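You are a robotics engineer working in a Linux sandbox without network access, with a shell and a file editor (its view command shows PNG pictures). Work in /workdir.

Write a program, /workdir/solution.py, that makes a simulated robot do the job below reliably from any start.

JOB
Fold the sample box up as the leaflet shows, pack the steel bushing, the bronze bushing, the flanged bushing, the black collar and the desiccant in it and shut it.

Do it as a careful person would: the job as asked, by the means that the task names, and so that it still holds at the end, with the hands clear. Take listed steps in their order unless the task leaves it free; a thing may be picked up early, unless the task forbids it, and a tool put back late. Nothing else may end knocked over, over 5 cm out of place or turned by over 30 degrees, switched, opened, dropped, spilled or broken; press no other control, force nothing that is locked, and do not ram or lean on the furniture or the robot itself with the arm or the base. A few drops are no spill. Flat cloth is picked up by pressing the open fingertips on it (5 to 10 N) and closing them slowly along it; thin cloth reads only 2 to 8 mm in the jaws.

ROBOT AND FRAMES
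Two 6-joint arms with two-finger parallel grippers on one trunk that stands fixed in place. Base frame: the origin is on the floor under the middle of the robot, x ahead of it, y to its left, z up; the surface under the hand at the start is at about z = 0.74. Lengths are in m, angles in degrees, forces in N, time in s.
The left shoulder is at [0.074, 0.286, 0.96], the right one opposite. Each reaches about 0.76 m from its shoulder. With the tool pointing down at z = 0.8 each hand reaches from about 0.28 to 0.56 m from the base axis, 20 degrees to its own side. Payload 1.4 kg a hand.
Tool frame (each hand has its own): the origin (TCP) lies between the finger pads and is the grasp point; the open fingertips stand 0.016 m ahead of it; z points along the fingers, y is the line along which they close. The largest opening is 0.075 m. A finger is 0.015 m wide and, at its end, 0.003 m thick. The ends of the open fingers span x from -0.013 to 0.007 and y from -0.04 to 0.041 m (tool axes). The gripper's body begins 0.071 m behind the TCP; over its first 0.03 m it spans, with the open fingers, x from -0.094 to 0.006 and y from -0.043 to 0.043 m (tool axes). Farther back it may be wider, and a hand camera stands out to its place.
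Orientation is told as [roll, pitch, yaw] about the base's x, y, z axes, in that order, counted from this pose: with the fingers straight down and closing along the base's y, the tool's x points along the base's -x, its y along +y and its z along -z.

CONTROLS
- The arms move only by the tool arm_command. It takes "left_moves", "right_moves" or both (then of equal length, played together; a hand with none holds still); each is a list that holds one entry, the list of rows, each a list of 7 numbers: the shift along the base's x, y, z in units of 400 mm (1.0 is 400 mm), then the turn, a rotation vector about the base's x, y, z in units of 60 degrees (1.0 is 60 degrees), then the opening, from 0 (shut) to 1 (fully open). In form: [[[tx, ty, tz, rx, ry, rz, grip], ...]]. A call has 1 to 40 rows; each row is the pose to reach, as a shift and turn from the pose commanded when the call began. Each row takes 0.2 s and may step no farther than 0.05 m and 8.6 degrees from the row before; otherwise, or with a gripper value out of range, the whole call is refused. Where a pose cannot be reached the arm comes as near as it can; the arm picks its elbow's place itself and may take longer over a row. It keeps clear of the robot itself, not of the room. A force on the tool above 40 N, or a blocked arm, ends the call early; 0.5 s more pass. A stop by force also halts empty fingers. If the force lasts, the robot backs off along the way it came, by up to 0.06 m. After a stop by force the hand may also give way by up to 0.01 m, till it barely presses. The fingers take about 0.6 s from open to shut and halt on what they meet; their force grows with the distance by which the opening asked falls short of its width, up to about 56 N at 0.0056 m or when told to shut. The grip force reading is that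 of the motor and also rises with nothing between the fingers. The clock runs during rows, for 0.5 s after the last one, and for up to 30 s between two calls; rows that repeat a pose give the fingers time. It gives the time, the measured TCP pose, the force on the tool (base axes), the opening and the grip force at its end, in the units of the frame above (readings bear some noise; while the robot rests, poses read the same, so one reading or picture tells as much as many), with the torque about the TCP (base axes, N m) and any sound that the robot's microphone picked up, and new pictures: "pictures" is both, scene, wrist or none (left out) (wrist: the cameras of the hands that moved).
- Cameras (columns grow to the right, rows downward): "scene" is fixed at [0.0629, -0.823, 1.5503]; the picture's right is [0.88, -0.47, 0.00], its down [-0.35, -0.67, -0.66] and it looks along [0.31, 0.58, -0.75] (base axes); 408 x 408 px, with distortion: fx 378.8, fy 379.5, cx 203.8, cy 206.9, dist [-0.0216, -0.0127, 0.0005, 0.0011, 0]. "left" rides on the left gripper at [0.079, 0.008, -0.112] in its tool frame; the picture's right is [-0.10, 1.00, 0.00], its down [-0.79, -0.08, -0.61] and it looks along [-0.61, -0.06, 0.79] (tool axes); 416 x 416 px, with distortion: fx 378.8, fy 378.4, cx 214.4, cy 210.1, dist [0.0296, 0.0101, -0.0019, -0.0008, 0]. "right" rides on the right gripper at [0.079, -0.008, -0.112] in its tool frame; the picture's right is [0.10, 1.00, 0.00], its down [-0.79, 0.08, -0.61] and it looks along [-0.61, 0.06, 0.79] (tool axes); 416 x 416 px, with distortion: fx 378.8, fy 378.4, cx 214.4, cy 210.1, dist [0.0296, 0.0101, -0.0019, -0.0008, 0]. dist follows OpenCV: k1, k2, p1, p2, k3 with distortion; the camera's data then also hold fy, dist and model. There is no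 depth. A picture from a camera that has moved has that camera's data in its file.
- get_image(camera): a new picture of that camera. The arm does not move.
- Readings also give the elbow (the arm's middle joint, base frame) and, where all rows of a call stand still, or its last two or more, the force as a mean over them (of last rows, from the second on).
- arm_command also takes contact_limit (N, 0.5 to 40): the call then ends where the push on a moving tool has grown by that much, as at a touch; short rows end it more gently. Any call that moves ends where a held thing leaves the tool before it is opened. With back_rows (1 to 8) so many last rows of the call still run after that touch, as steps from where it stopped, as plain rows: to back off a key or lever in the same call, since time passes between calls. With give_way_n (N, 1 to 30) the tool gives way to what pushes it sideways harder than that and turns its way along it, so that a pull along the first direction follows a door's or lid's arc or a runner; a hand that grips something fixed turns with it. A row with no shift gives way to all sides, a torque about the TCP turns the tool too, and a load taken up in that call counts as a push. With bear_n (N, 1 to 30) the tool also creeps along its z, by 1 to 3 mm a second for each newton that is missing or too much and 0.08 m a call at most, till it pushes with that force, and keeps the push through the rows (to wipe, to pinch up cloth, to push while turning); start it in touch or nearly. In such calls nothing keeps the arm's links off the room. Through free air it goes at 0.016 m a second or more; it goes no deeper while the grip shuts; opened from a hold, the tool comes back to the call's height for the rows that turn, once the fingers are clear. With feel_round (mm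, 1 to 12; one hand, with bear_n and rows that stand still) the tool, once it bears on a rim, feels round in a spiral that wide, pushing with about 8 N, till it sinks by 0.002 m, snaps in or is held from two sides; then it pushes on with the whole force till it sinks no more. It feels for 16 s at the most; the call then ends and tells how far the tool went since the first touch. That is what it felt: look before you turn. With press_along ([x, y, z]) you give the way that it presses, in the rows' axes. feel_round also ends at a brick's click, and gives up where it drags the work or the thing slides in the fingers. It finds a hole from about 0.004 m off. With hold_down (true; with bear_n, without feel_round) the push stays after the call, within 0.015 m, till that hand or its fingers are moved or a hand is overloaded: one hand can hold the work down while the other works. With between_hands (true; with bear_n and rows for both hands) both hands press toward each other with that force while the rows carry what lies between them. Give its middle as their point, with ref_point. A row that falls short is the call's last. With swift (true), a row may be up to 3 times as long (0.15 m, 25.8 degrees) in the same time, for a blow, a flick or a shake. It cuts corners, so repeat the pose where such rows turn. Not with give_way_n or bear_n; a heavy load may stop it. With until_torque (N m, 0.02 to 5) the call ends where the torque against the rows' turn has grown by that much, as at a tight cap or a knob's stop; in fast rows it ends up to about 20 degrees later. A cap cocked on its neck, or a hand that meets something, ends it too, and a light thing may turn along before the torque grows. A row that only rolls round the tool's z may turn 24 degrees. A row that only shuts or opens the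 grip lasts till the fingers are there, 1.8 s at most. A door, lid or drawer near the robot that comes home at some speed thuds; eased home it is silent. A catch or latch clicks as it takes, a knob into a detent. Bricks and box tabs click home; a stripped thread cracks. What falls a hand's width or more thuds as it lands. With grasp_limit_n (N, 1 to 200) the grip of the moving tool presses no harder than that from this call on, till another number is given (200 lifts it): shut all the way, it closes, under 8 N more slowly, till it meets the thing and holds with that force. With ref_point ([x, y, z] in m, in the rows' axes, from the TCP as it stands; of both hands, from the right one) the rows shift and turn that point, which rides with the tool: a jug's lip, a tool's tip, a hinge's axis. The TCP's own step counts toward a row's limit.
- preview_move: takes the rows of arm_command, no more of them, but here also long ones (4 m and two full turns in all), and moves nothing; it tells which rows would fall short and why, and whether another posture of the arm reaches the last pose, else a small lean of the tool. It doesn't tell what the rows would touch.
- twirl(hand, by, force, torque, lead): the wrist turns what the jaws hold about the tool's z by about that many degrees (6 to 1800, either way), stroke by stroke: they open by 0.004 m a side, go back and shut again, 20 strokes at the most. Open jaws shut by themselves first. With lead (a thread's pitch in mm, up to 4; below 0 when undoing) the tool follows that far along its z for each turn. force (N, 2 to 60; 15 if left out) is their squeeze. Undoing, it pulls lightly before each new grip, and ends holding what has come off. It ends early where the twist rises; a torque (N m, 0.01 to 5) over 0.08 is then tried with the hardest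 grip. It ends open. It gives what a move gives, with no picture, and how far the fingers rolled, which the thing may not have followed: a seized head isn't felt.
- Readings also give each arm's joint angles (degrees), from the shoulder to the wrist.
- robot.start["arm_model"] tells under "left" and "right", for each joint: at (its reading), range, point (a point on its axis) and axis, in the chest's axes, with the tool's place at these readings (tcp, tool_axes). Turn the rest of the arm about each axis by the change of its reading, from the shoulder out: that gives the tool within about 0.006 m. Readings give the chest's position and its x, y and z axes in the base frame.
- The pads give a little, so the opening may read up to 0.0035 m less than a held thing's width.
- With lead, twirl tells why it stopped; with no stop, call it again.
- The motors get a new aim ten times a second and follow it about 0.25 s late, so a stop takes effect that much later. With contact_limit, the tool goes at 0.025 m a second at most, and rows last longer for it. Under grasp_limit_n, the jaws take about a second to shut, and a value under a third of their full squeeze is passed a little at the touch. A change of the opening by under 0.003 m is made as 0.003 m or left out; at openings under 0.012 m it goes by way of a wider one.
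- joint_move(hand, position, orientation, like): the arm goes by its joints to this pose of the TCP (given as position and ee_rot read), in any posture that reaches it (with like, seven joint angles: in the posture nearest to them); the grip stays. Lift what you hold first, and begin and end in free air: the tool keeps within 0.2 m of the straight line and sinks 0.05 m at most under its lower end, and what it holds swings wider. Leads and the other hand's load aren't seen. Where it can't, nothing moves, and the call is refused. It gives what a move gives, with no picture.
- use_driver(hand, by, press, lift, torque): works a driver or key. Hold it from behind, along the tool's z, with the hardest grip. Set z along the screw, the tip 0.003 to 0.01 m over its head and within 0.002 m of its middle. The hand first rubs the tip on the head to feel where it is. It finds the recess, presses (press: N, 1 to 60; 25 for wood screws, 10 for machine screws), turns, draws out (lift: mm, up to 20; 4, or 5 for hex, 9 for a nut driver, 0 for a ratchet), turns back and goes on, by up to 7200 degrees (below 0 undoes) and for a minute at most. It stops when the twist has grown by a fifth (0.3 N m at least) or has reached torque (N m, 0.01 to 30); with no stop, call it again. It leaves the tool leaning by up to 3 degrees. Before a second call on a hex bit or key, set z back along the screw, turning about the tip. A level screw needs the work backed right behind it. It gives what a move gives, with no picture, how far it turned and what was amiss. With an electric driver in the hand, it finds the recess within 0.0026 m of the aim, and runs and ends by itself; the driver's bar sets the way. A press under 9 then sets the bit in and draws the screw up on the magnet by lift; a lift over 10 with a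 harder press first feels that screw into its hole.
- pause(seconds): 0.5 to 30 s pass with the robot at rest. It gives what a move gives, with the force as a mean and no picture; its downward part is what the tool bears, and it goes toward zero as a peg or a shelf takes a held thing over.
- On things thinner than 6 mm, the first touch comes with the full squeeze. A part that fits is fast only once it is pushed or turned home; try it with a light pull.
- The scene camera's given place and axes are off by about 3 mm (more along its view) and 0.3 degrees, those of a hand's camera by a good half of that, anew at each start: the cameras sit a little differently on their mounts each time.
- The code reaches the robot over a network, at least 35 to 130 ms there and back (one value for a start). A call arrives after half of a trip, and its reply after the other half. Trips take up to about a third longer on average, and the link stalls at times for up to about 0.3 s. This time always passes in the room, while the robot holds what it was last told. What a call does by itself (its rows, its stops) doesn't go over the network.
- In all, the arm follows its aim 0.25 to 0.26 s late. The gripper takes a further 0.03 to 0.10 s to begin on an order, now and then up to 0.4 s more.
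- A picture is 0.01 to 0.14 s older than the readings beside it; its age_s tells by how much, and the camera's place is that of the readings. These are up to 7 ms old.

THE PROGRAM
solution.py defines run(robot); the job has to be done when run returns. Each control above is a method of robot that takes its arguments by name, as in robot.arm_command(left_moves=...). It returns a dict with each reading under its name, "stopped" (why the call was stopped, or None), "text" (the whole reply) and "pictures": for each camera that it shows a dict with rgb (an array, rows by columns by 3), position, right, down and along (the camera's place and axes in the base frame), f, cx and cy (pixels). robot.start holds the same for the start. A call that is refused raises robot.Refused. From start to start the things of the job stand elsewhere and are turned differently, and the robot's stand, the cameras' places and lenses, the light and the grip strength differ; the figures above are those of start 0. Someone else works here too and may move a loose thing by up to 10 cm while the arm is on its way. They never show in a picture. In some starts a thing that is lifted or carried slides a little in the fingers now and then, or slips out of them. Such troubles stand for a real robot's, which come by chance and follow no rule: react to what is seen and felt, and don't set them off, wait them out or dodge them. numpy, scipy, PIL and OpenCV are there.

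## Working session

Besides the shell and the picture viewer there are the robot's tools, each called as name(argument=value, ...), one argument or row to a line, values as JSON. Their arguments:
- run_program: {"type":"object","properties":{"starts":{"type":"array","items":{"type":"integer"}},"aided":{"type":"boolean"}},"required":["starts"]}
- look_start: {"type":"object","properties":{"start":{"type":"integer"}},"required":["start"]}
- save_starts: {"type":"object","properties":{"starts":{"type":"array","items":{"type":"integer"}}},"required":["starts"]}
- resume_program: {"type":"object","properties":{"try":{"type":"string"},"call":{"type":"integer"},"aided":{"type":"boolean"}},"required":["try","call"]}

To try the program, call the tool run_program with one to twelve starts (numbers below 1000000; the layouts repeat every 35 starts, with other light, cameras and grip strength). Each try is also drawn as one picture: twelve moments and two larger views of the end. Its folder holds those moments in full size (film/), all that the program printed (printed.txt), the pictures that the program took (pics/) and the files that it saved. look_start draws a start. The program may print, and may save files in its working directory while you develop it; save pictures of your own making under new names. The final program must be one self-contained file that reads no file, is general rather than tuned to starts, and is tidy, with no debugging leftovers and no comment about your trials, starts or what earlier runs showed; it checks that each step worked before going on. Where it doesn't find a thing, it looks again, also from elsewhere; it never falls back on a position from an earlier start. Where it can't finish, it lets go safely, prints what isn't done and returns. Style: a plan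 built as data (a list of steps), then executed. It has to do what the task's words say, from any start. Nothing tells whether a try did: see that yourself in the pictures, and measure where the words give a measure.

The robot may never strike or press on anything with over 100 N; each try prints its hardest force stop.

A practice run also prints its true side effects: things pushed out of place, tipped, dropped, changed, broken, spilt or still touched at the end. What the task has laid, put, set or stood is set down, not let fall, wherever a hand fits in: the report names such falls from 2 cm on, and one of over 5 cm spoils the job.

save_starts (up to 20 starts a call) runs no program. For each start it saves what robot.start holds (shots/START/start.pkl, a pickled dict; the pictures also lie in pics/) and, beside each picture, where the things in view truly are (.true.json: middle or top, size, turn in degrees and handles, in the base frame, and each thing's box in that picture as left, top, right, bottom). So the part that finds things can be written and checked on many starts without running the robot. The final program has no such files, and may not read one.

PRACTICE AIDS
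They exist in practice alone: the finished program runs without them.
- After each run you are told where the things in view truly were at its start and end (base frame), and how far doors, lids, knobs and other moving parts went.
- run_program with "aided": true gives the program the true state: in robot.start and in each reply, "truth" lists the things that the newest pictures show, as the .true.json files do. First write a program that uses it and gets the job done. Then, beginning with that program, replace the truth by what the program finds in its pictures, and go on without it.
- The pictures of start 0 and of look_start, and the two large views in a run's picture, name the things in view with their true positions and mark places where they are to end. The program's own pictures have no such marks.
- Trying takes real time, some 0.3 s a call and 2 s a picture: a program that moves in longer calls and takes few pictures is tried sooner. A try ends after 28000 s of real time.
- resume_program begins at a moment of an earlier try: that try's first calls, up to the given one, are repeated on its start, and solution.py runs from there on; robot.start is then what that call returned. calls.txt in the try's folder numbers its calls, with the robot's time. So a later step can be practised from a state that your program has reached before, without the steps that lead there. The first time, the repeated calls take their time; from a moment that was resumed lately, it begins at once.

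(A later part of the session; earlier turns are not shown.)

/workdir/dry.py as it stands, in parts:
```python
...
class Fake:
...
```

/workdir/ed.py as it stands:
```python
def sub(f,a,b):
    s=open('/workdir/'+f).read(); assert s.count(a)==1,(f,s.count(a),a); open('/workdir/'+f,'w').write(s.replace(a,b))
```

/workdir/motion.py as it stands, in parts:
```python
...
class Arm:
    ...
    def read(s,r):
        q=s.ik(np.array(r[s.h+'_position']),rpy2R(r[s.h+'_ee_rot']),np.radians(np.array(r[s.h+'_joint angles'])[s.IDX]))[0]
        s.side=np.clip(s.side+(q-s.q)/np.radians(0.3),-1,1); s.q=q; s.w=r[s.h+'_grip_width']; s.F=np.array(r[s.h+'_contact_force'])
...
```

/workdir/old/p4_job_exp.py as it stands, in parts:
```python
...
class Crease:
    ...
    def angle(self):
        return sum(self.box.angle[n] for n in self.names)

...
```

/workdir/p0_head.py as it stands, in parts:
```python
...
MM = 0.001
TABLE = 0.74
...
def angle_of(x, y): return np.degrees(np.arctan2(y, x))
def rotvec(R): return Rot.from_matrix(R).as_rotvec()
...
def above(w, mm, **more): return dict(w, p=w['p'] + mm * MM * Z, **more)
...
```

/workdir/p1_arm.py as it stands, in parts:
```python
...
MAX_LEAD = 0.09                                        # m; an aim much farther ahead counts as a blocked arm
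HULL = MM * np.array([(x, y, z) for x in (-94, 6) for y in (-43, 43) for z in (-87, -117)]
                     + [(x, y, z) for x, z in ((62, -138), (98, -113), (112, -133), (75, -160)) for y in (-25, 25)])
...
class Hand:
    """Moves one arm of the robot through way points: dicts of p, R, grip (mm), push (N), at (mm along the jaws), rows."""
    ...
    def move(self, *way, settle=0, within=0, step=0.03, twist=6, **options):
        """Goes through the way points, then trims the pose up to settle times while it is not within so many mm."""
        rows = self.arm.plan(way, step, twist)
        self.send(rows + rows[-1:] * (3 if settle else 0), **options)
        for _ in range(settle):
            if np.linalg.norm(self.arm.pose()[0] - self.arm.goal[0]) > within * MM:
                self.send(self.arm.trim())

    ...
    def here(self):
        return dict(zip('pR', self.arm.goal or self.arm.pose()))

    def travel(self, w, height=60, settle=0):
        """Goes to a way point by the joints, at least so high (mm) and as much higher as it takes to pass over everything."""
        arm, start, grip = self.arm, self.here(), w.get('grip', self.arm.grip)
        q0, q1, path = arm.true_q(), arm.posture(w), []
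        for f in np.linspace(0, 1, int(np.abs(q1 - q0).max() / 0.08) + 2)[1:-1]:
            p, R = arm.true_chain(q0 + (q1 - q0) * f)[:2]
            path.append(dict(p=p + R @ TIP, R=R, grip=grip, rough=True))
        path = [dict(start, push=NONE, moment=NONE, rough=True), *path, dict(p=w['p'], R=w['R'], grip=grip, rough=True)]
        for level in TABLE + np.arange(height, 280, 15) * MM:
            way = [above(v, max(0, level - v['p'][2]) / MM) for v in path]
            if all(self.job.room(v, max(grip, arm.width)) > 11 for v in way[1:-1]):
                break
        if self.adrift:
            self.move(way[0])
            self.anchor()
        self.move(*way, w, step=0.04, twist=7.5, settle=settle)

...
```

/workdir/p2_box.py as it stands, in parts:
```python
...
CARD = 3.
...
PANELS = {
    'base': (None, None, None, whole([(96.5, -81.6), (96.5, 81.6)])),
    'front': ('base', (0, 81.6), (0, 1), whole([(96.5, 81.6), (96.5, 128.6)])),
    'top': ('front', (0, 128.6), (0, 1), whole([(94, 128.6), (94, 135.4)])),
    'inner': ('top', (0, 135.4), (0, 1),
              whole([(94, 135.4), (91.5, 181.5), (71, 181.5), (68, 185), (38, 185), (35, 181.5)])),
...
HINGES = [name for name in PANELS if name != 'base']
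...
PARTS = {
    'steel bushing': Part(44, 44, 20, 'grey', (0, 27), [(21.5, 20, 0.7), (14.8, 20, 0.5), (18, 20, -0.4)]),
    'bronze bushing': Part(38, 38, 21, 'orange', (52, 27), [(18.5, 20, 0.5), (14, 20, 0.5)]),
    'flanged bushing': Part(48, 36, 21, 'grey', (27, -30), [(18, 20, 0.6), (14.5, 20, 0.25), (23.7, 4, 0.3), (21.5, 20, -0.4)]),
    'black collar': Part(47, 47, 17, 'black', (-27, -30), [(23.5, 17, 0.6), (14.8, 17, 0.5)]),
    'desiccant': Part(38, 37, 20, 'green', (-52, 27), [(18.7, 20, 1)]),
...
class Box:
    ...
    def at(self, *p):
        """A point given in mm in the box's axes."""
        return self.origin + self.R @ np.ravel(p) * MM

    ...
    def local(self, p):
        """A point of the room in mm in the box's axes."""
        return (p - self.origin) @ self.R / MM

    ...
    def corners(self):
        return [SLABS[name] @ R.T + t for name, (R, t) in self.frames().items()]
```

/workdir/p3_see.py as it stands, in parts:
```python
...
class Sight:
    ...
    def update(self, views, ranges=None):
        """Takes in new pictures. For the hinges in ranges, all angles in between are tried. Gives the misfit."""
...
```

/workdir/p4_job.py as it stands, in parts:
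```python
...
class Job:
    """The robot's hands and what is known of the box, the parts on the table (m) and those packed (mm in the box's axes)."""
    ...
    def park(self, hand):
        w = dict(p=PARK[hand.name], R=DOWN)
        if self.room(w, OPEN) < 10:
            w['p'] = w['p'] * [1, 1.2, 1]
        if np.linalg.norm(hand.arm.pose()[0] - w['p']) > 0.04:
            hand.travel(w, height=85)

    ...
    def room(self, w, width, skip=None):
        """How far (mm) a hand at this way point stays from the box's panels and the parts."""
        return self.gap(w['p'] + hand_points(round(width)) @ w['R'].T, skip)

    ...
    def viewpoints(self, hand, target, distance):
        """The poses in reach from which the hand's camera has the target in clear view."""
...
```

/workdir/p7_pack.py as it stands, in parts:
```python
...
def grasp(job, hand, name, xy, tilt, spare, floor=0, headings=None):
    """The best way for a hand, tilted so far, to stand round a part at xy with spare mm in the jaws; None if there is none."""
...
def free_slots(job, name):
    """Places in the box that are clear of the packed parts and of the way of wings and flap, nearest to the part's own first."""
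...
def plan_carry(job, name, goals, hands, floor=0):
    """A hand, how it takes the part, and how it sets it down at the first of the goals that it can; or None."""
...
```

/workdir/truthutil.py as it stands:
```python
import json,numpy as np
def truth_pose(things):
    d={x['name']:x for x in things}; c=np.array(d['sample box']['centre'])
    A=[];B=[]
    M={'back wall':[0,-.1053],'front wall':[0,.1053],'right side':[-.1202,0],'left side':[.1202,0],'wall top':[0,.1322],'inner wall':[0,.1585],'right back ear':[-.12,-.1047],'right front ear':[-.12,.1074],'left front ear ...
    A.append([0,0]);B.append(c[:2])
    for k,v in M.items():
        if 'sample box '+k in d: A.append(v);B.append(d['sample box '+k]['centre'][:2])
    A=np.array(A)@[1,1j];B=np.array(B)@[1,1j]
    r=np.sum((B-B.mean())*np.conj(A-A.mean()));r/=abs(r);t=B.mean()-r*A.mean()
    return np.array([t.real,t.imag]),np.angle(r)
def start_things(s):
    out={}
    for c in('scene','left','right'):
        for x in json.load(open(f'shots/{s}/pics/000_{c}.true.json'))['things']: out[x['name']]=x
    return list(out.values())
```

View /workdir/m1.png

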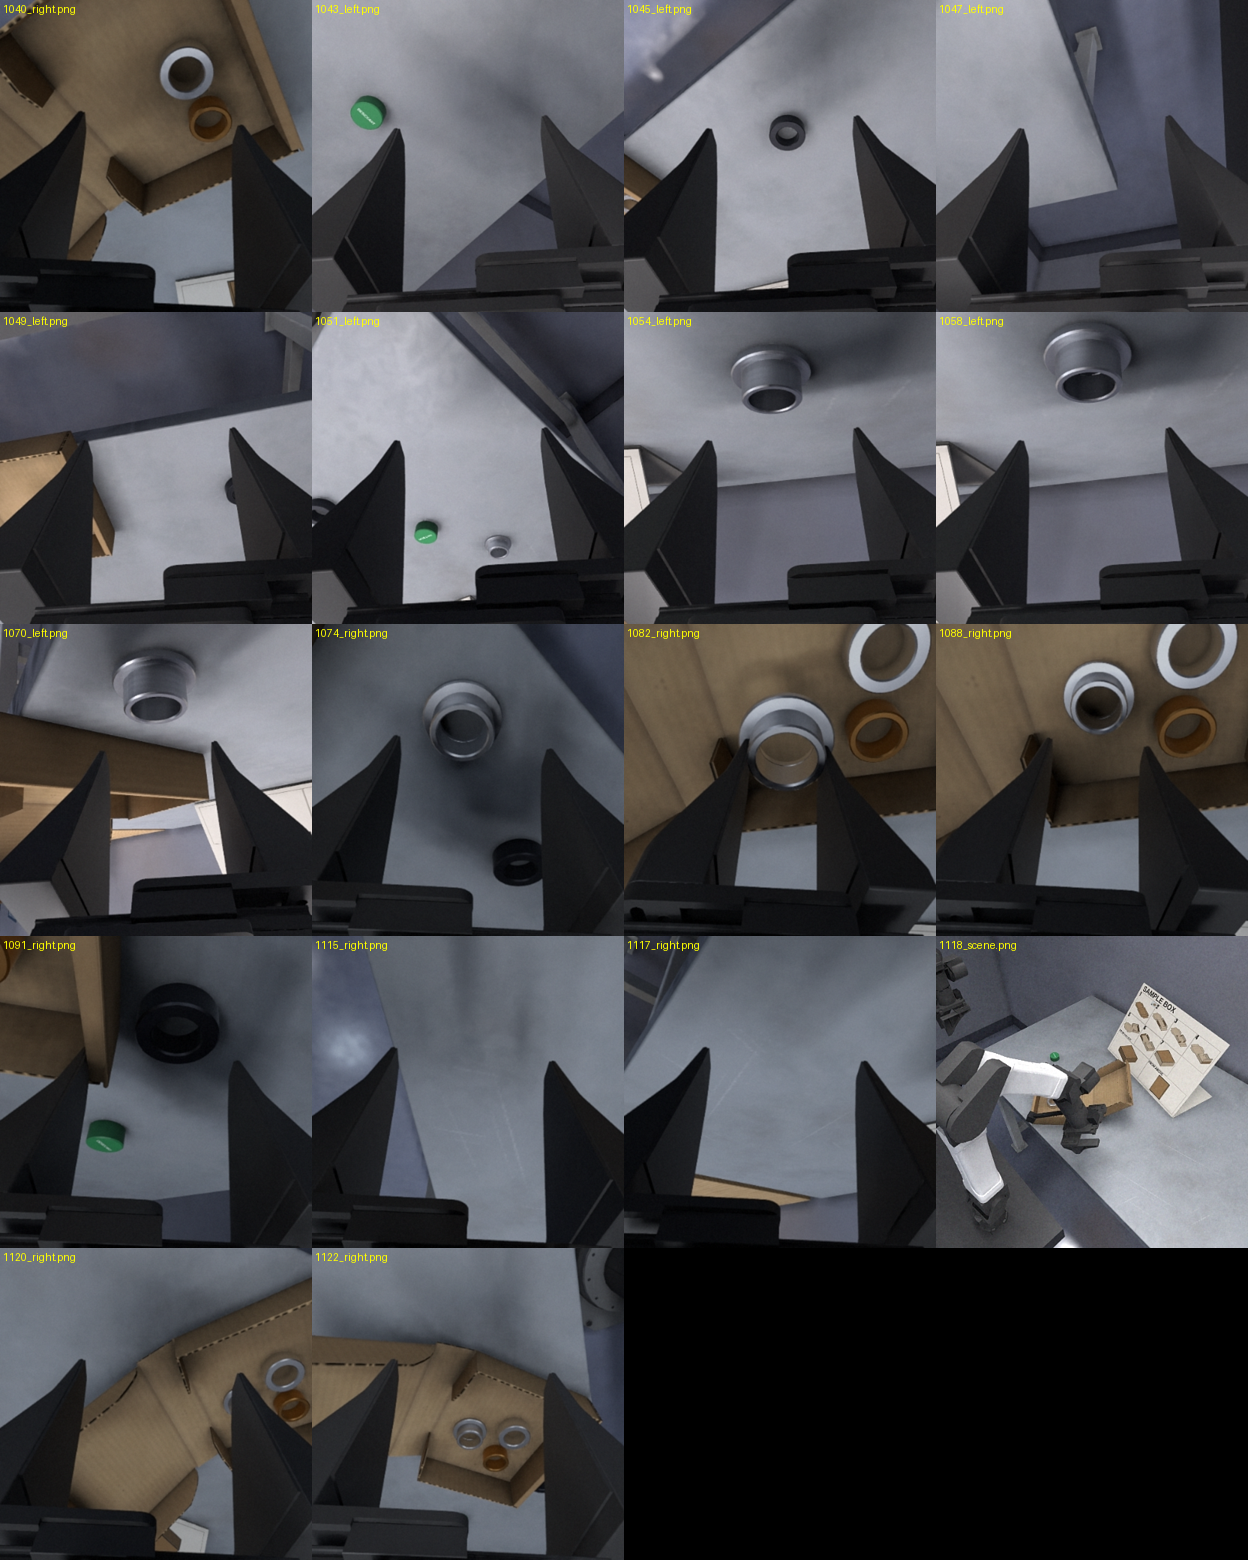

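```bash
cd /workdir && cat dry.py | head -60; cat dev.py | head -90; ls shots | tr '\n' ' ' | cut -c1-600; ls runs/133_start167; cat runs/133_start167/pics/1091_right.json | head -50; cat runs/133_start167/pics/1088_right.json | head -50
```

```text
import sys,pickle,time
for f in 'p0_head p1_arm p2_box p3_see p4_job p5_fold p6_shut p7_pack'.split(): exec(compile(open(f+'.py').read(),f,'exec'))
from truthutil import *
class Fake:
    class Refused(Exception): pass
    def __init__(s,n):
        s.start=pickle.load(open(f'shots/{n}/start.pkl','rb')); s.a={h:Arm(s.start,h) for h in PARK}; s.cmd={h:a.chain(a.q)[:2] for h,a in s.a.items()}; s.w={h:75 for h in PARK}; s.t=0; s.n=0; s.pics=0
    def reply(s):
        r=dict(stopped=None,heard='click'); s.n+=1
        for h,a in s.a.items():
            p,R=a.chain(a.q)[:2]; q=np.zeros(7); q[Arm.JOINTS]=np.degrees(a.q)
            r.update({h+'_position':p,h+'_ee_rot':to_rpy(R),h+'_joint angles':q,h+'_grip_width':max(9 if h=='left' else 3,s.w[h])*MM,h+'_contact_force':[0,0,0]})
        return r
    def go(s,h,p,R):
        a=s.a[h]; q=a.solve(p,R,a.q)[0]; a.q=q
    def arm_command(s,**k):
        h='left' if 'left_moves' in k else 'right'; p0,R0=s.cmd[h]
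        for row in k[h+'_moves'][0]:
            s.cmd[h]=p0+np.array(row[:3])*0.4,Rot.from_rotvec(np.radians(np.array(row[3:6])*60)).as_matrix()@R0; s.go(h,*s.cmd[h]); s.w[h]=row[6]*75; s.t+=0.2
        s.t+=0.7; return s.reply()
    def joint_move(s,hand,position,orientation,like): s.cmd[hand]=np.array(position),from_rpy(orientation); s.go(hand,*s.cmd[hand]); return s.reply()
    def pause(s,seconds): s.t+=seconds; return s.reply()
_choose=Hand.choose
def ch(hand,options,poses):
    o,n=_choose(hand,options,poses); m=len(poses(o))
    if n<m or V: print('   reach',o,n,m)
    return o,n
Hand.choose=ch
_init=Trouble.__init__
def ini(s,*a):
    import traceback
    _init(s,*a[:1]); print('   !!',a[0],'/'.join('%s:%d'%(x.name,x.lineno) for x in traceback.extract_stack()[-7:-1]), np.degrees(job.right.arm.q).round())
Trouble.__init__=ini
V=len(sys.argv)==2
for n in map(int,sys.argv[1:]):
    T=start_things(n); P={x['name']:np.array(x['centre'][:2]) for x in T if x['name'] in PARTS}
    for k in PARTS: P.setdefault(k,np.array([0.3,0.4]))
    def search(job,hand,swing=0):
        p,y=truth_pose(T); job.box.origin=np.array([*p,TABLE]); job.box.yaw=np.degrees(y); job.sight.loosen(5,1)
    def view(job,name): job.robot.pics+=1; return job.first_views[name]
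    Job.search=search; Job.view=view; Job.digest=lambda j,v:True; Sight.find_fingertips=lambda s,v:0
    if not V: Job.look=lambda j,h,c=2:0
    def pinch(h,f,lo,hi,what): h.jaws((lo+hi)/2,f)
    Hand.pinch=pinch
    Job.sight_part=lambda j,h,name,xy,floor=0:P[name]
    Job.spot_parts=lambda j,v,names,floor=TABLE:{k:P[k] for k in names if (np.abs(j.box.local([*P[k],TABLE])[:2])<(95,80)).all()==(floor>TABLE)}
    if '_carry' not in globals(): _carry=carry
    def carry(job,name,hand,pick,place,goal,floor=0):
        j=Hand.jaws
        def jaws(h,w,f=None):
            pass
            j(h,w,f)
        pe=Hand.persist; Hand.persist=lambda h,*w,**k:(P.__setitem__(name,goal),pe(h,*w,**k))[1]; ok=_carry(job,name,hand,pick,place,goal,floor); Hand.persist=pe; tilt=np.degrees(np.arccos(-pick['R'][2,2]))
        if V or not ok or tilt>35 or not job.box.angle['far side']: print('   carry',name,hand.name,'%.0f'%tilt,goal.round(2),ok)
        return ok
    r=Fake(n); job=Job(r); t=time.time()
    for k,(title,step,*a) in enumerate(PLAN):
        if V: print(k,title,'t%d n%d p%d cpu%d'%(r.t,r.n,r.pics,time.time()-t))
        try: step(job,*a)
        except Trouble as e: print(n,title,'TROUBLE',e); break


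# ================================================================ DEV ONLY
import pickle, time, traceback, os
np.set_printoptions(precision=1,suppress=True,linewidth=200)
TN={'right side':'near side','left side':'far side','right front ear':'near front ear','left front ear':'far front ear','right back ear':'near back ear','left back ear':'far back ear','front wall':'front','wall top':'top','inner wall':'inner','back wall':'back','lid':'lid','right lid wing':'near wing','left lid wing':'far wing','lid flap':'flap'}
SHORT={'near side':'ns','far side':'fs','near front ear':'nfe','far front ear':'ffe','near back ear':'nbe','far back ear':'fbe','front':'fr','top':'top','inner':'in','back':'bk','lid':'lid','near wing':'nw','far wing':'fw','flap':'fl'}
TRUE=Box(); TRUE.tilt=0; TRUE.parts={}; TRUE.seen=[]; TRUE.time=0; LOG=[]; SEEN=[]; T0=time.process_time()
def log(*a):
    with open('log.txt','a') as f: print('%4d'%TRUE.time,*a,file=f)
def truth_into(box,things):
    d={x['name']:x for x in things or []}; box.seen=[]
    box.parts.update({n:(np.array(d[n]['centre']),d[n].get('tilt')) for n in PARTS if n in d})
    for k,v in TN.items():
        if 'sample box '+k in d: box.angle[v]=d['sample box '+k]['now']; box.seen.append(v)
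    if 'sample box' not in d: return
    box.tilt=d['sample box']['tilt']; A=[[0,0]];B=[d['sample box']['centre'][:2]]
    for k,v in {'back wall':[0,-.0816],'front wall':[0,.0816],'right side':[-.0965,0],'left side':[.0965,0]}.items():
        if 'sample box '+k in d: A.append(v);B.append(d['sample box '+k]['pivot'][:2])
    A=np.array(A)@[1,1j];B=np.array(B)@[1,1j]
    r=np.sum((B-B.mean())*np.conj(A-A.mean())) if len(A)>2 else np.exp(1j*np.radians(d['sample box']['yaw']-180))
    r/=abs(r); t=B.mean()-r*A.mean(); box.origin=np.array([t.real,t.imag,TABLE]); box.yaw=np.degrees(np.angle(r))
def state(box,names=None):
    return '|%.0f %.0f %.1f %d| '%(*box.origin[:2]*1000,box.yaw,getattr(box,'tilt',0))+' '.join('%s=%.0f'%(SHORT[k],box.angle[k]) for k in (names or HINGES) if names or abs(box.angle[k])>1.5)
class Spy:
    def __init__(s,robot): s.r,s.start,s.Refused,s.n=robot,robot.start,robot.Refused,0
    def __getattr__(s,name):
        def call(**k):
            s.n+=1; r=getattr(s.r,name)(**k); TRUE.time=r.get('time_s',TRUE.time); truth_into(TRUE,r.get('truth'))
            if r.get('heard'): log('  heard',r['heard'])
            cut=r.get('stopped') or next((r[x] for x in r if 'reach' in x),None)
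            if cut: log('  cut',[f.name for f in traceback.extract_stack()[-6:-3]],str(cut)[:150])
            if name=='arm_command':
                h='left' if 'left_moves' in k else 'right'; job=s.job; b=TRUE if 'truth' in r else job.box
                with open('trace.txt','a') as f: print(s.n,'%.0f'%TRUE.time,h[0],'/'.join('%s:%d'%(x.name,x.lineno) for x in [y for y in traceback.extract_stack()[-7:-2] if y.name not in('move','persist','send','attempt','f','run','fold_up')][-2:]),job.box.local(np.array(r[h+'_position'])).round().astype(int),'w%.1f g%.0f'%(r[h+'_grip_width']*1000,r[h+'_grasp_force']),np.round(r[h+'_contact_force']).astype(int),state(b),file=f)
            return r
        return call
_digest,_spot,_attempt,_view,_choose=Job.digest,Job.spot_parts,attempt,Job.view,Hand.choose
def dev_view(job,name):
    pic=job.robot.get_image(camera=name)['pictures'][name]; v=View(name,pic,job.arms,job.casts[name])
    v.record=(name,dict(pic,rgb=cv2.imencode('.png',pic['rgb'])[1]),{h:(a.q.copy(),a.side.copy(),a.width) for h,a in job.arms.items()}); return v
def dev_digest(job,views):
    x,cov,doubts=job.sight.get(),job.sight.cov.copy(),dict(job.doubts); got=[]; up=job.sight.update
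    job.sight.update=lambda *a:got.append(up(*a)) or got[0]
    ok=_digest(job,views); del job.sight.update; b=job.box
    SEEN.append(dict(t=TRUE.time,x=x,cov=cov,doubts=doubts,views=[v.record for v in views],after=job.sight.get(),true=(TRUE.origin,TRUE.yaw,dict(TRUE.angle),list(TRUE.seen))))
    names=[n for n in HINGES if n in doubts or (n in TRUE.seen and abs(b.angle[n]-TRUE.angle[n])>3)] if len(views)>1 else []
    log('  see#%d'%(len(SEEN)-1),views[0].name[0]+str(len(views)),'mis%.2f'%got[0],'' if ok else 'REJECT','d%d,%d,%.1f'%(*((b.origin-TRUE.origin)[:2]*1000).round(),b.yaw-TRUE.yaw) if TRUE.seen else state(b,['lid']),
        *(['at %d,%d,%d'%(*TRUE.origin[:2]*1000,TRUE.yaw)] if names else []),*['%s=%.0f~%.0f/%.0f%s'%(SHORT[n],b.angle[n],np.degrees(np.sqrt(job.sight.cov.diagonal()[48+HINGES.index(n)])),TRUE.angle[n],'' if n in TRUE.seen else '?') for n in names])
    return ok
def dev_spot(job,views,names,floor=TABLE):
    f=_spot(job,views,names,floor)
    SEEN.append(dict(t=TRUE.time,x=job.sight.get(),views=[v.record for v in views[-3:]],names=names,floor=floor,parts=dict(TRUE.parts)))
    log('  parts#%d'%(len(SEEN)-1),views[0].name[0]+str(len(views)),*['%s:%s'%(n[:5],'%d,%d'%tuple((f[n]-(TRUE.parts[n][0][:2] if n in TRUE.parts else 0))*1000) if n in f else '-') for n in names]); return f
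_sp=Job.sight_part
def dev_sp(job,hand,name,xy,floor=0):
    v=job.view(hand.name); job.view=lambda n:v; f=_sp(job,hand,name,xy,floor); del job.view
    SEEN.append(dict(t=TRUE.time,x=job.sight.get(),views=[v.record],names=[name],floor=TABLE+floor*MM,parts=dict(TRUE.parts)))
    log('  part#%d'%(len(SEEN)-1),hand.name[0],name[:5],'-' if f is None else '%d,%d moved %d'%(*(f-(TRUE.parts[name][0][:2] if name in TRUE.parts else 0))*1000,np.linalg.norm(f-xy)*1000)); return f
Job.sight_part=dev_sp
def dev_choose(hand,options,poses):
    o,n=_choose(hand,options,poses); m=len(poses(o))
    if n<m: log('  reach',o,n,m)
    return o,n
Job.view,Job.digest,Job.spot_parts,Hand.choose=dev_view,dev_digest,dev_spot,dev_choose
_take=Job.take; JOINT=[]
def dev_take(job,reply):
    r=_take(job,reply)
    JOINT.append((job.robot.n,[f.name for f in traceback.extract_stack()[-5:-1]],{h:dict(aim=a.aim.copy(),q=a.q.copy(),wanted=getattr(a,'wanted',a.q).copy(),side=a.side.copy(),push=a.push.copy(),tip=job.box.local(a.pose()[0]),goal=job.box.local(a.goal[0]) if a.goal else None,offset=a.offset.copy()) for h,a in job.arms.items()})); return r
Job.take=dev_take
def dump(job): return dict(adrift={h:a.adrift for h,a in job.hands.items()},arms={h:dict(a.__dict__) for h,a in job.arms.items()},box=dict(job.box.__dict__),errors=job.sight.errors,cov=job.sight.cov,true=dict(TRUE.__dict__),job={k:getattr(job,k) for k in('parts','doubts','heard','table_edge','packed')})
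def run(robot):
    first=0; robot=Spy(robot)
    if RESUME:
        folder,first=RESUME; robot.start=pickle.load(open(folder+'/start.pkl','rb')); S=pickle.load(open(f'{folder}/state{first}.pkl','rb'))
    pickle.dump(robot.start,open('start.pkl','wb')); truth_into(TRUE,robot.start.get('truth')); job=robot.job=Job(robot)
    if RESUME:
        for h,a in job.arms.items(): a.__dict__.update(S['arms'][h]); job.hands[h].adrift=S.get('adrift',{}).get(h,True)
        job.box.__dict__.update(S['box']); job.sight.errors,job.sight.cov=S['errors'],S['cov']; job.__dict__.update(S['job']); TRUE.__dict__.update(S['true']); robot.n=S['n']
    def logged(step):
        def f(job,*a):
            try: return step(job,*a)
            except (Trouble,robot.Refused) as e: log('  TROUBLE',str(e)[:200]); print('%d:'%number,str(e)[:90]); raise
        return f
    try:
        for number,(title,step,*arguments) in list(enumerate(PLAN))[first:LAST+1]:
            job.take(robot.pause(seconds=0.5)); pickle.dump(dict(dump(job),n=robot.n),open(f'state{number}.pkl','wb')); log(number,title,'call',robot.n,'edge %.3f'%job.table_edge if number==3 else '')
            g=globals(); wrapped=logged(step); keep=g[step.__name__]
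            if step.__name__ in('find_blank','calibrate'): g[step.__name__]=wrapped
            trouble=_attempt(job,wrapped,arguments,TRIES); g[step.__name__]=keep
0 1 10 11 12 13 14 15 16 17 18 19 2 20 21 22 23 24 25 26 27 28 29 3 30 300 301 302 303 304 305 306 307 308 309 31 310 311 312 313 314 315 316 317 318 319 32 320 321 322 323 324 325 326 327 328 329 33 330 331 332 333 334 335 336 337 338 339 34 340 341 342 343 344 345 346 347 348 349 350 351 352 353 354 355 356 357 358 359 360 361 362 363 364 365 366 367 368 369 370 371 372 373 374 375 376 377 378 379 4 5 6 7 8 9 
calls.txt
film
film.png
pics
printed.txt
solution.py
{"position": [0.3558, -0.0316, 0.8764], "right": [-0.7725, 0.6347, -0.0203], "down": [0.3482, 0.4501, 0.8224], "along": [0.531, 0.6282, -0.5686], "f": 378.8, "cx": 214.4, "cy": 210.1, "fy": 378.4, "dist": [0.0296, 0.0101, -0.0019, -0.0008, 0], "model": "radial", "age_s": 0.125}{"position": [0.3371, -0.2471, 0.9422], "right": [0.1701, 0.9853, 0.0141], "down": [0.8052, -0.1472, 0.5744], "along": [0.568, -0.0864, -0.8184], "f": 378.8, "cx": 214.4, "cy": 210.1, "fy": 378.4, "dist": [0.0296, 0.0101, -0.0019, -0.0008, 0], "model": "radial", "age_s": 0.114}
```

```bash
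cd /workdir && grep -n "travel(" p*.py | cut -c1-170; grep -n "def find_box" -A42 p3_see.py; grep -n "def place_box" -A60 p5_fold.py
```

```text
p1_arm.py:240:    def travel(self, w, height=60, settle=0):
p4_job.py:52:            hand.travel(w, height=85)
p4_job.py:95:            hand.travel(dict(w, rows=2))
p4_job.py:159:            hand.travel(w, height, settle=1)
p6_shut.py:41:    hand.travel(drawn_back(under(start, 0, 6), 50), height=100, settle=1)
p6_shut.py:67:    right.travel(on_wall_top(box, 76, 70), height=85, settle=1)
p6_shut.py:111:    hand.travel(above(on(tilt), 8), height=75, settle=1)
p6_shut.py:225:    right.travel(on_lid(box, back, lid, 175, 35, 10), height=120)
p6_shut.py:227:    left.travel(above(span((92, 35), -32, 32), 35), height=85, settle=1)
p7_pack.py:71:    job.alone(hand).travel(above(pick, 32, grip=part.diameter + 24), height=42, settle=1)
p7_pack.py:84:        hand.travel(above(place, 60 if floor else 30), height, settle=1)
p7_pack.py:90:            hand.travel(pick, height)
p7_pack.py:116:    hand.travel(above(on(stance, 4), 12), height=46, settle=1)
396:    def find_box(self, views, swing):
397-        """Puts the box, turned by up to swing, where its ground plan best matches the pictures; gives the match, 1 at best."""
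398-        cell, box, best = 0.006, self.box, (0,)
399-        grid = np.stack(np.meshgrid(np.arange(-0.2, 1.2, cell), np.arange(-1, 0.8, cell), indexing='ij'), -1)
400-        seen, slabs = np.zeros(grid.shape[:2], np.float32), [slab - box.origin for slab in box.corners()]
401-        for view in views:
402-            self.place(view)
403-            uv = view.project(np.dstack([grid, np.full(seen.shape, TABLE)]))
404-            seen += lookup(view.card().astype(np.float32), uv) * view.shows(uv)
405-        for spin in range(-swing, swing, 4):
406-            shape = np.zeros((121, 121), np.uint8)
407-            for slab in slabs:
408-                fill(shape, (slab @ turn(Z, spin).T)[:, 1::-1] / cell + 60)
409-            pattern = 2. * shape - cv2.dilate(shape, np.ones((9, 9), np.uint8))
410-            score = cv2.filter2D(np.clip(seen, -1, 1), -1, pattern, borderType=cv2.BORDER_CONSTANT) / np.abs(pattern).sum()
411-            best = max(best, (score.max(), spin, *grid.reshape(-1, 2)[score.argmax()]))
412-        if best[0] > 0.2:
413-            box.yaw, box.origin = box.yaw + best[1], np.array([*best[2:], TABLE])
414-        return best[0]
80:def place_box(job, side, y, slack=1):
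81-    """Brings the box square to where a hand can work on that side of it with the table under its fingers."""
82-    x = {'far': FAR_X + job.right.arm.shift[0],
83-         'near': np.clip(job.table_edge + 0.127, NEAR_X + job.right.arm.shift[0], 0.445) + job.standoff,
84-         'front': min(NEAR_X + job.left.arm.shift[0], job.table_edge + 0.21) + job.standoff}[side]
85-    walled = job.box.angle['far side'] > 70
86-    for _ in range(6):
87-        if (np.abs([*job.box.origin[:2] - (x, y), job.box.yaw]) < slack * np.array([0.013, 0.016, 5 if walled else 15])).all():
88-            return
89-        job.alone(job.right)
90-        (slide if walled else drag)(job, np.array([x, y, TABLE]))
91-        job.look(job.right)
92-    raise Trouble('the box does not slide into place')
93-
94-
95-# ---------------------------------------------------------------- folding panels up from the table
96-
97-# name: a point of the hinge, the length from there (mm), the side it is worked from,
98-# the angle at which it must come to rest, and how far it is first bent over for that
99-CREASES = {
100-    'far side': ((96.5, 0), 47.3, 'far', 82, 147),
101-    'near side': ((-96.5, 0), 47.3, 'near', 82, 158),
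102-    'inner': ((-22, 132), 49.5, 'far', 70, 132),
103-    'front': ((-12, 81.6), 55.3, 'far', 28, 80),
104-    'far wing': ((91.9, -219), 38.1, 'far', 84, 143),
105-    'near wing': ((-91.9, -219), 38.1, 'near', 87.4, 149),
106-    'flap': ((-20, -281.5), 38.5, 'near', 74, 131),
107-}
108-
109-
110-class Crease:
111-    """The right hand across a hinge. x runs outward from the hinge and z up, in mm; roll leans the hand inward."""
112-
113-    def __init__(self, job, name):
114-        self.job, self.hand, self.box, self.name = job, job.right, job.box, name
115-        self.hinge, self.length = CREASES[name][:2]
116-        self.out = np.array([*PANELS[name][2], 0.])
117-        self.start = max(0., self.box.angle[name] + (self.box.angle['top'] if name == 'inner' else 0))
118-        self.camera, self.pitch, self.bent = 1, 0, 0
119-
120-    def free(self, x, z, roll, **more):
121-        """The middle between the fingertips at x, z."""
122-        down, side = self.out * sin(roll) - Z * cos(roll), np.cross(self.out, Z) * self.camera
123-        R = self.box.R @ np.array([side, np.cross(down, side), down]).T @ turn(Y, self.pitch)
124-        p = self.box.at([*self.hinge, z + 5.5 * abs(sin(self.pitch))] + self.out * x)
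125-        return {'p': p, 'R': R, 'push': NONE, **more}
126-
127-    def planted(self, inset, roll, width, press=0, **more):
128-        """The inner fingertip presses on the card, inset from the hinge."""
129-        x, z = -inset + width / 2 * cos(roll), CARD + width / 2 * sin(roll)
130-        return self.free(x, z, roll, **{'push': -press * Z, 'at': self.camera * width / 2, **more})
131-
132-    def choose(self, poses):
133-        """Settles which way round the hand stands and how it leans along the hinge; gives how many poses are in reach."""
134-        def stood(stance):
135-            self.pitch, self.camera = stance
136-            return poses()
137-        ways = (1,) if self.name in ('flap', 'far wing') else (1, -1)      # there its body must keep off the panel raised before
138-        (self.pitch, self.camera), n = self.hand.choose([(p, c) for p in (0, 8, -8, 16, -16) for c in ways], stood)
139-        return n
140-
```

```bash
cd /workdir && cat > hook.py <<'EOF'
import sys,pickle,time
src=open('dry.py').read().split("_choose=Hand.choose")[0]
exec(src)
def setup():
    job=Job(Fake(27)); b=job.box; b.origin=np.array([0.40,-0.23,TABLE]); b.yaw=-1
    for k in HINGES: b.angle[k]=89
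    b.angle.update(back=23,lid=13,flap=78); b.angle['near back ear']=b.angle['far back ear']=83
    job.packed={k:np.array(PARTS[k].slot) for k in list(PARTS)[:3]}
    job.park(job.left); return job
def trial(xy,prev='flanged bushing',name='black collar',show=False):
    job=setup(); job.parts={name:np.array(xy)}; job.packed.pop(name,None); hand=job.right
    packed=job.packed; job.packed={}
    place=grasp(job,hand,prev,job.box.at(*PARTS[prev].slot,0)[:2],0,9,CARD,[job.box.yaw]); job.packed=packed
    hand.travel(above(place,62,grip=PARTS[prev].waist+9),100)
    plan=plan_carry(job,name,free_slots(job,name),[hand],CARD)
    if not plan: return None
    ways=[]; mv=hand.move; hand.move=lambda *w,**k:ways.append(w); s=hand.here()
    t=time.time(); hand.travel(above(plan[1],32,grip=PARTS[name].diameter+24),height=int(sys.argv[1]),settle=1); t=time.time()-t
    way=ways[-1]; out=[]
    for a,b in zip(way,way[1:]):
        for f in np.linspace(0,1,12):
            v=dict(p=a['p']+(b['p']-a['p'])*f,R=Rot.from_rotvec(rotvec(b['R']@a['R'].T)*f).as_matrix()@a['R'])
            out.append(job.room(v,PARTS[name].diameter+24,name))
    if show:
        for v in way: print((job.box.local(v['p'])).round(),round(job.room(v,71,name),1))
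    return round(min(out),1),round(t,2)
print(trial([0.428,0.063],show=True))
for y in (0,0.02,0.04,0.063,0.09): print(y,[trial([x,y]) for x in (0.33,0.38,0.428,0.47,0.52)])
EOF
python hook.py 42
```

```text
[ 27. -30.  74.] 32.2
[ 30. -23.  72.] 33.7
[ 36. -11.  72.] 42.2
[41.  2. 72.] 41.5
[46. 15. 72.] 32.0
[50. 29. 72.] 24.5
[54. 44. 72.] 21.6
[58. 59. 72.] 21.9
[61. 75. 72.] 23.1
[63. 91. 72.] 22.0
[ 64. 108.  72.] 22.9
[ 65. 125.  72.] 34.6
[ 64. 143.  72.] 52.9
[ 63. 161.  72.] 73.7
[ 61. 179.  72.] 89.2
[ 57. 198.  72.] 103.2
[ 53. 217.  72.] 117.7
[ 47. 236.  72.] 132.6
[ 40. 255.  72.] 148.0
[ 32. 274.  72.] 163.7
[ 23. 293.  72.] 179.7
[ 23. 293.  38.] 160.3
(np.float64(21.6), 0.03)
0 [(np.float64(21.3), 0.02), (np.float64(21.3), 0.02), (np.float64(21.3), 0.02), (np.float64(21.7), 0.04), (np.float64(21.1), 0.02)]
0.02 [(np.float64(21.3), 0.02), (np.float64(21.3), 0.02), (np.float64(21.5), 0.02), (np.float64(21.3), 0.02), (np.float64(21.1), 0.02)]
0.04 [(np.float64(21.3), 0.02), (np.float64(21.3), 0.02), (np.float64(21.5), 0.03), (np.float64(20.7), 0.01), None]
0.063 [(np.float64(21.3), 0.02), (np.float64(21.4), 0.02), (np.float64(21.6), 0.03), (np.float64(20.7), 0.02), None]
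0.09 [(np.float64(21.3), 0.02), (np.float64(21.5), 0.03), (np.float64(5.8), 0.01), None, None]
```

```bash
cd /workdir && cat > hook2.py <<'EOF'
exec(open('hook.py').read().split("print(trial(")[0].replace("return round(min(out),1),round(t,2)","return round(float(min(out)),1),len(way),round(float(np.degrees(np.arccos(-plan[1]['R'][2,2])))),round(float(angle_of(*(-plan[1]['R'][:2,0])))),round(float((way[-2]['p'][2]-TABLE)/MM)),round(t,2)").replace("b.origin=np.array([0.40,-0.23,TABLE])","b.origin=np.array([0.40,-0.23,TABLE])+D"))
rng=np.random.default_rng(0); res=[]
for k in range(40):
    D=np.r_[rng.uniform(-.015,.015,2),0]; res.append(trial(np.array([0.428,0.063])+rng.uniform(-.015,.015,2)))
print(sorted(r for r in res if r))
EOF
python hook2.py 42
```

```text
[(5.6, 11, 20, 44, 57, 0.01), (5.7, 11, 20, 43, 57, 0.01), (5.7, 11, 20, 45, 57, 0.01), (20.6, 10, 20, 43, 72, 0.01), (20.6, 10, 20, 43, 72, 0.01), (20.6, 11, 20, 45, 72, 0.02), (20.7, 11, 20, 44, 72, 0.02), (20.7, 11, 20, 45, 72, 0.01), (20.7, 11, 20, 45, 72, 0.02), (20.8, 11, 20, 45, 72, 0.01), (20.8, 11, 20, 45, 72, 0.01), (20.8, 11, 20, 46, 72, 0.01), (20.9, 11, 20, 44, 72, 0.01), (20.9, 11, 20, 45, 72, 0.01), (20.9, 11, 20, 45, 72, 0.01), (20.9, 12, 20, 45, 72, 0.02), (21.3, 15, 10, 43, 72, 0.02), (21.3, 15, 10, 45, 72, 0.02), (21.3, 15, 10, 46, 72, 0.02), (21.5, 18, 0, 114, 72, 0.03), (21.5, 18, 0, 115, 72, 0.03), (21.5, 18, 0, 115, 72, 0.03), (21.5, 22, 0, 136, 72, 0.03), (21.5, 23, 0, 136, 72, 0.03), (21.5, 23, 0, 136, 72, 0.04), (21.6, 22, 0, 133, 72, 0.03), (21.6, 22, 0, 133, 72, 0.03), (21.6, 22, 0, 133, 72, 0.03), (21.6, 22, 0, 133, 72, 0.03), (21.6, 22, 0, 134, 72, 0.03), (21.6, 22, 0, 134, 72, 0.03), (21.6, 22, 0, 134, 72, 0.03), (21.6, 22, 0, 135, 72, 0.03), (21.6, 22, 0, 135, 72, 0.03), (21.6, 23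, 0, 133, 72, 0.03), (21.6, 23, 0, 133, 72, 0.04), (21.6, 23, 0, 133, 72, 0.04), (21.6, 23, 0, 134, 72, 0.03), (21.6, 23, 0, 134, 72, 0.04), (21.6, 23, 0, 136, 72, 0.03)]
```

```bash
cd /workdir && mkdir -p old/c132 && cp p*.py old/c132/ && python - <<'EOF'
from ed import sub
import inspect; print(inspect.getsource(sub))
sub('p1_arm.py',"""        for f in np.linspace(0, 1, int(np.abs(q1 - q0).max() / 0.08) + 2)[1:-1]:
""","""        for f in np.linspace(0, 1, (int(np.abs(q1 - q0).max() / 0.08) + 1) * CHECKS + 1)[1:-1]:
""")
sub('p1_arm.py',"""        self.move(*way, w, step=0.04, twist=7.5, settle=settle)""","""        self.move(*way[::CHECKS], w, step=0.04, twist=7.5, settle=settle)""")
sub('p1_arm.py',"""HULL = MM""","""CHECKS = 4                                             # for room, from one way point to the next: a thin wall must not slip between
HULL = MM""")
EOF
python hook2.py 42
cat > hook3.py <<'EOF'
exec(open('hook.py').read().split("print(trial(")[0])
for o,yaw in [((0.442,-0.058),46),((0.44,-0.13),20),((0.45,-0.14),0),((0.5,-0.23),0),((0.4,-0.33),0),((0.33,-0.16),0),((0.4,-0.13),-20),((0.48,-0.17),30),((0.5,-0.1),0)]:
    job=setup(); job.box.origin=np.array([*o,TABLE]); job.box.yaw=yaw; c=dict(zip(PANELS,job.box.corners()))
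    print(o,yaw,[(n,[len(list(job.viewpoints(job.right,c[n].mean(0),d))) for d in (0.25,0.3,0.34)]) for n in ('base','back','lid','top','near side')])
EOF
python hook3.py 42; grep -n "def slide" -A34 p5_fold.py; grep -n "telling_views" p*.py
```

```text
def sub(f,a,b):
    s=open('/workdir/'+f).read(); assert s.count(a)==1,(f,s.count(a),a); open('/workdir/'+f,'w').write(s.replace(a,b))

[(20.6, 10, 20, 43, 72, 0.04), (20.6, 10, 20, 43, 72, 0.04), (20.6, 11, 20, 44, 72, 0.05), (20.6, 11, 20, 45, 72, 0.05), (20.7, 11, 20, 43, 72, 0.05), (20.7, 11, 20, 44, 72, 0.05), (20.7, 11, 20, 45, 72, 0.05), (20.7, 11, 20, 45, 72, 0.05), (20.7, 11, 20, 45, 72, 0.05), (20.8, 11, 20, 45, 72, 0.05), (20.8, 11, 20, 45, 72, 0.05), (20.8, 11, 20, 46, 72, 0.05), (20.9, 11, 20, 44, 72, 0.05), (20.9, 11, 20, 45, 72, 0.05), (20.9, 11, 20, 45, 72, 0.05), (20.9, 12, 20, 45, 72, 0.05), (21.3, 15, 10, 43, 72, 0.07), (21.3, 15, 10, 45, 72, 0.07), (21.3, 15, 10, 46, 72, 0.07), (21.5, 18, 0, 114, 72, 0.09), (21.5, 18, 0, 115, 72, 0.09), (21.5, 18, 0, 115, 72, 0.09), (21.5, 22, 0, 136, 72, 0.11), (21.5, 23, 0, 136, 72, 0.12), (21.5, 23, 0, 136, 72, 0.12), (21.6, 22, 0, 133, 72, 0.11), (21.6, 22, 0, 133, 72, 0.11), (21.6, 22, 0, 133, 72, 0.11), (21.6, 22, 0, 133, 72, 0.12), (21.6, 22, 0, 134, 72, 0.11), (21.6, 22, 0, 134, 72, 0.11), (21.6, 22, 0, 134, 72, 0.12), (21.6, 22, 0, 135, 72, 0.11), (21.6, 22, 0, 135, 72, 0.12), (21.6, 23, 0, 133, 72, 0.12), (21.6, 23, 0, 133, 72, 0.12), (21.6, 23, 0, 133, 72, 0.13), (21.6, 23, 0, 134, 72, 0.12), (21.6, 23, 0, 134, 72, 0.13), (21.6, 23, 0, 136, 72, 0.12)]
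(0.442, -0.058) 46 [('base', [9, 9, 8]), ('back', [3, 4, 4]), ('lid', [0, 2, 3]), ('top', [11, 8, 3]), ('near side', [9, 7, 7])]
(0.44, -0.13) 20 [('base', [9, 8, 8]), ('back', [7, 9, 7]), ('lid', [4, 3, 3]), ('top', [11, 8, 3]), ('near side', [8, 7, 7])]
(0.45, -0.14) 0 [('base', [8, 8, 7]), ('back', [7, 8, 7]), ('lid', [6, 8, 2]), ('top', [9, 4, 3]), ('near side', [6, 7, 7])]
(0.5, -0.23) 0 [('base', [7, 6, 7]), ('back', [5, 5, 5]), ('lid', [4, 4, 3]), ('top', [8, 4, 3]), ('near side', [9, 7, 7])]
(0.4, -0.33) 0 [('base', [9, 7, 7]), ('back', [7, 8, 7]), ('lid', [7, 8, 3]), ('top', [10, 7, 7]), ('near side', [6, 6, 5])]
(0.33, -0.16) 0 [('base', [7, 6, 5]), ('back', [6, 6, 5]), ('lid', [7, 5, 5]), ('top', [8, 7, 7]), ('near side', [4, 4, 1])]
(0.4, -0.13) -20 [('base', [8, 8, 6]), ('back', [7, 5, 6]), ('lid', [7, 5, 5]), ('top', [11, 8, 3]), ('near side', [8, 6, 6])]
(0.48, -0.17) 30 [('base', [9, 9, 7]), ('back', [2, 5, 3]), ('lid', [1, 2, 3]), ('top', [11, 8, 3]), ('near side', [9, 7, 7])]
(0.5, -0.1) 0 [('base', [7, 7, 2]), ('back', [7, 6, 5]), ('lid', [3, 3, 3]), ('top', [4, 4, 4]), ('near side', [9, 10, 8])]
61:def slide(job, goal, name='far side'):
62-    """Pinches a raised side, which stands it upright, and slides the box by it to the goal, if there is one."""
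63-    hand, box, wall = job.right, job.box, Crease(job, name)
64-    grasp = lambda z: wall.free(26 * cos(wall.start), z, 0, grip=36)
65-    moved = lambda w: dict(p=w['p'], R=w['R']) if goal is None else dict(p=goal + box.local(w['p']) * MM, R=box.R.T @ w['R'])
66-    wall.choose(lambda: [grasp(70), grasp(26), moved(grasp(27)), moved(grasp(70))])
67-    job.arrive(hand, lambda: grasp(64))
68-    hand.move(grasp(26))
69-    hand.pinch(25, 1, 7, name)
70-    if goal is not None:
71-        hand.move(moved(grasp(27)), step=0.015, twist=3, settle=1)
72-    hand.jaws(30)
73-    hand.move(moved(grasp(80)))
74-    if goal is not None:
75-        box.origin, box.yaw = goal, 0.
76-    front = box.angle['front']
77-    job.expect(4, 2, {name: (max(83, wall.start), 80, 90), **({'front': (front, front - 20, front + 4)} if 5 < front < 70 else {})})
78-
79-
80-def place_box(job, side, y, slack=1):
81-    """Brings the box square to where a hand can work on that side of it with the table under its fingers."""
82-    x = {'far': FAR_X + job.right.arm.shift[0],
83-         'near': np.clip(job.table_edge + 0.127, NEAR_X + job.right.arm.shift[0], 0.445) + job.standoff,
84-         'front': min(NEAR_X + job.left.arm.shift[0], job.table_edge + 0.21) + job.standoff}[side]
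85-    walled = job.box.angle['far side'] > 70
86-    for _ in range(6):
87-        if (np.abs([*job.box.origin[:2] - (x, y), job.box.yaw]) < slack * np.array([0.013, 0.016, 5 if walled else 15])).all():
88-            return
89-        job.alone(job.right)
90-        (slide if walled else drag)(job, np.array([x, y, TABLE]))
91-        job.look(job.right)
92-    raise Trouble('the box does not slide into place')
93-
94-
95-# ---------------------------------------------------------------- folding panels up from the table
p4_job.py:108:    def telling_views(self, hand, count, distances=(0.25,)):
p4_job.py:149:        if not self.digest(self.telling_views(hand, count)):
p4_job.py:151:            if not self.digest(self.telling_views(hand, count + 1)):
p5_fold.py:19:    views = job.telling_views(hand, 8, (0.22, 0.31))
```

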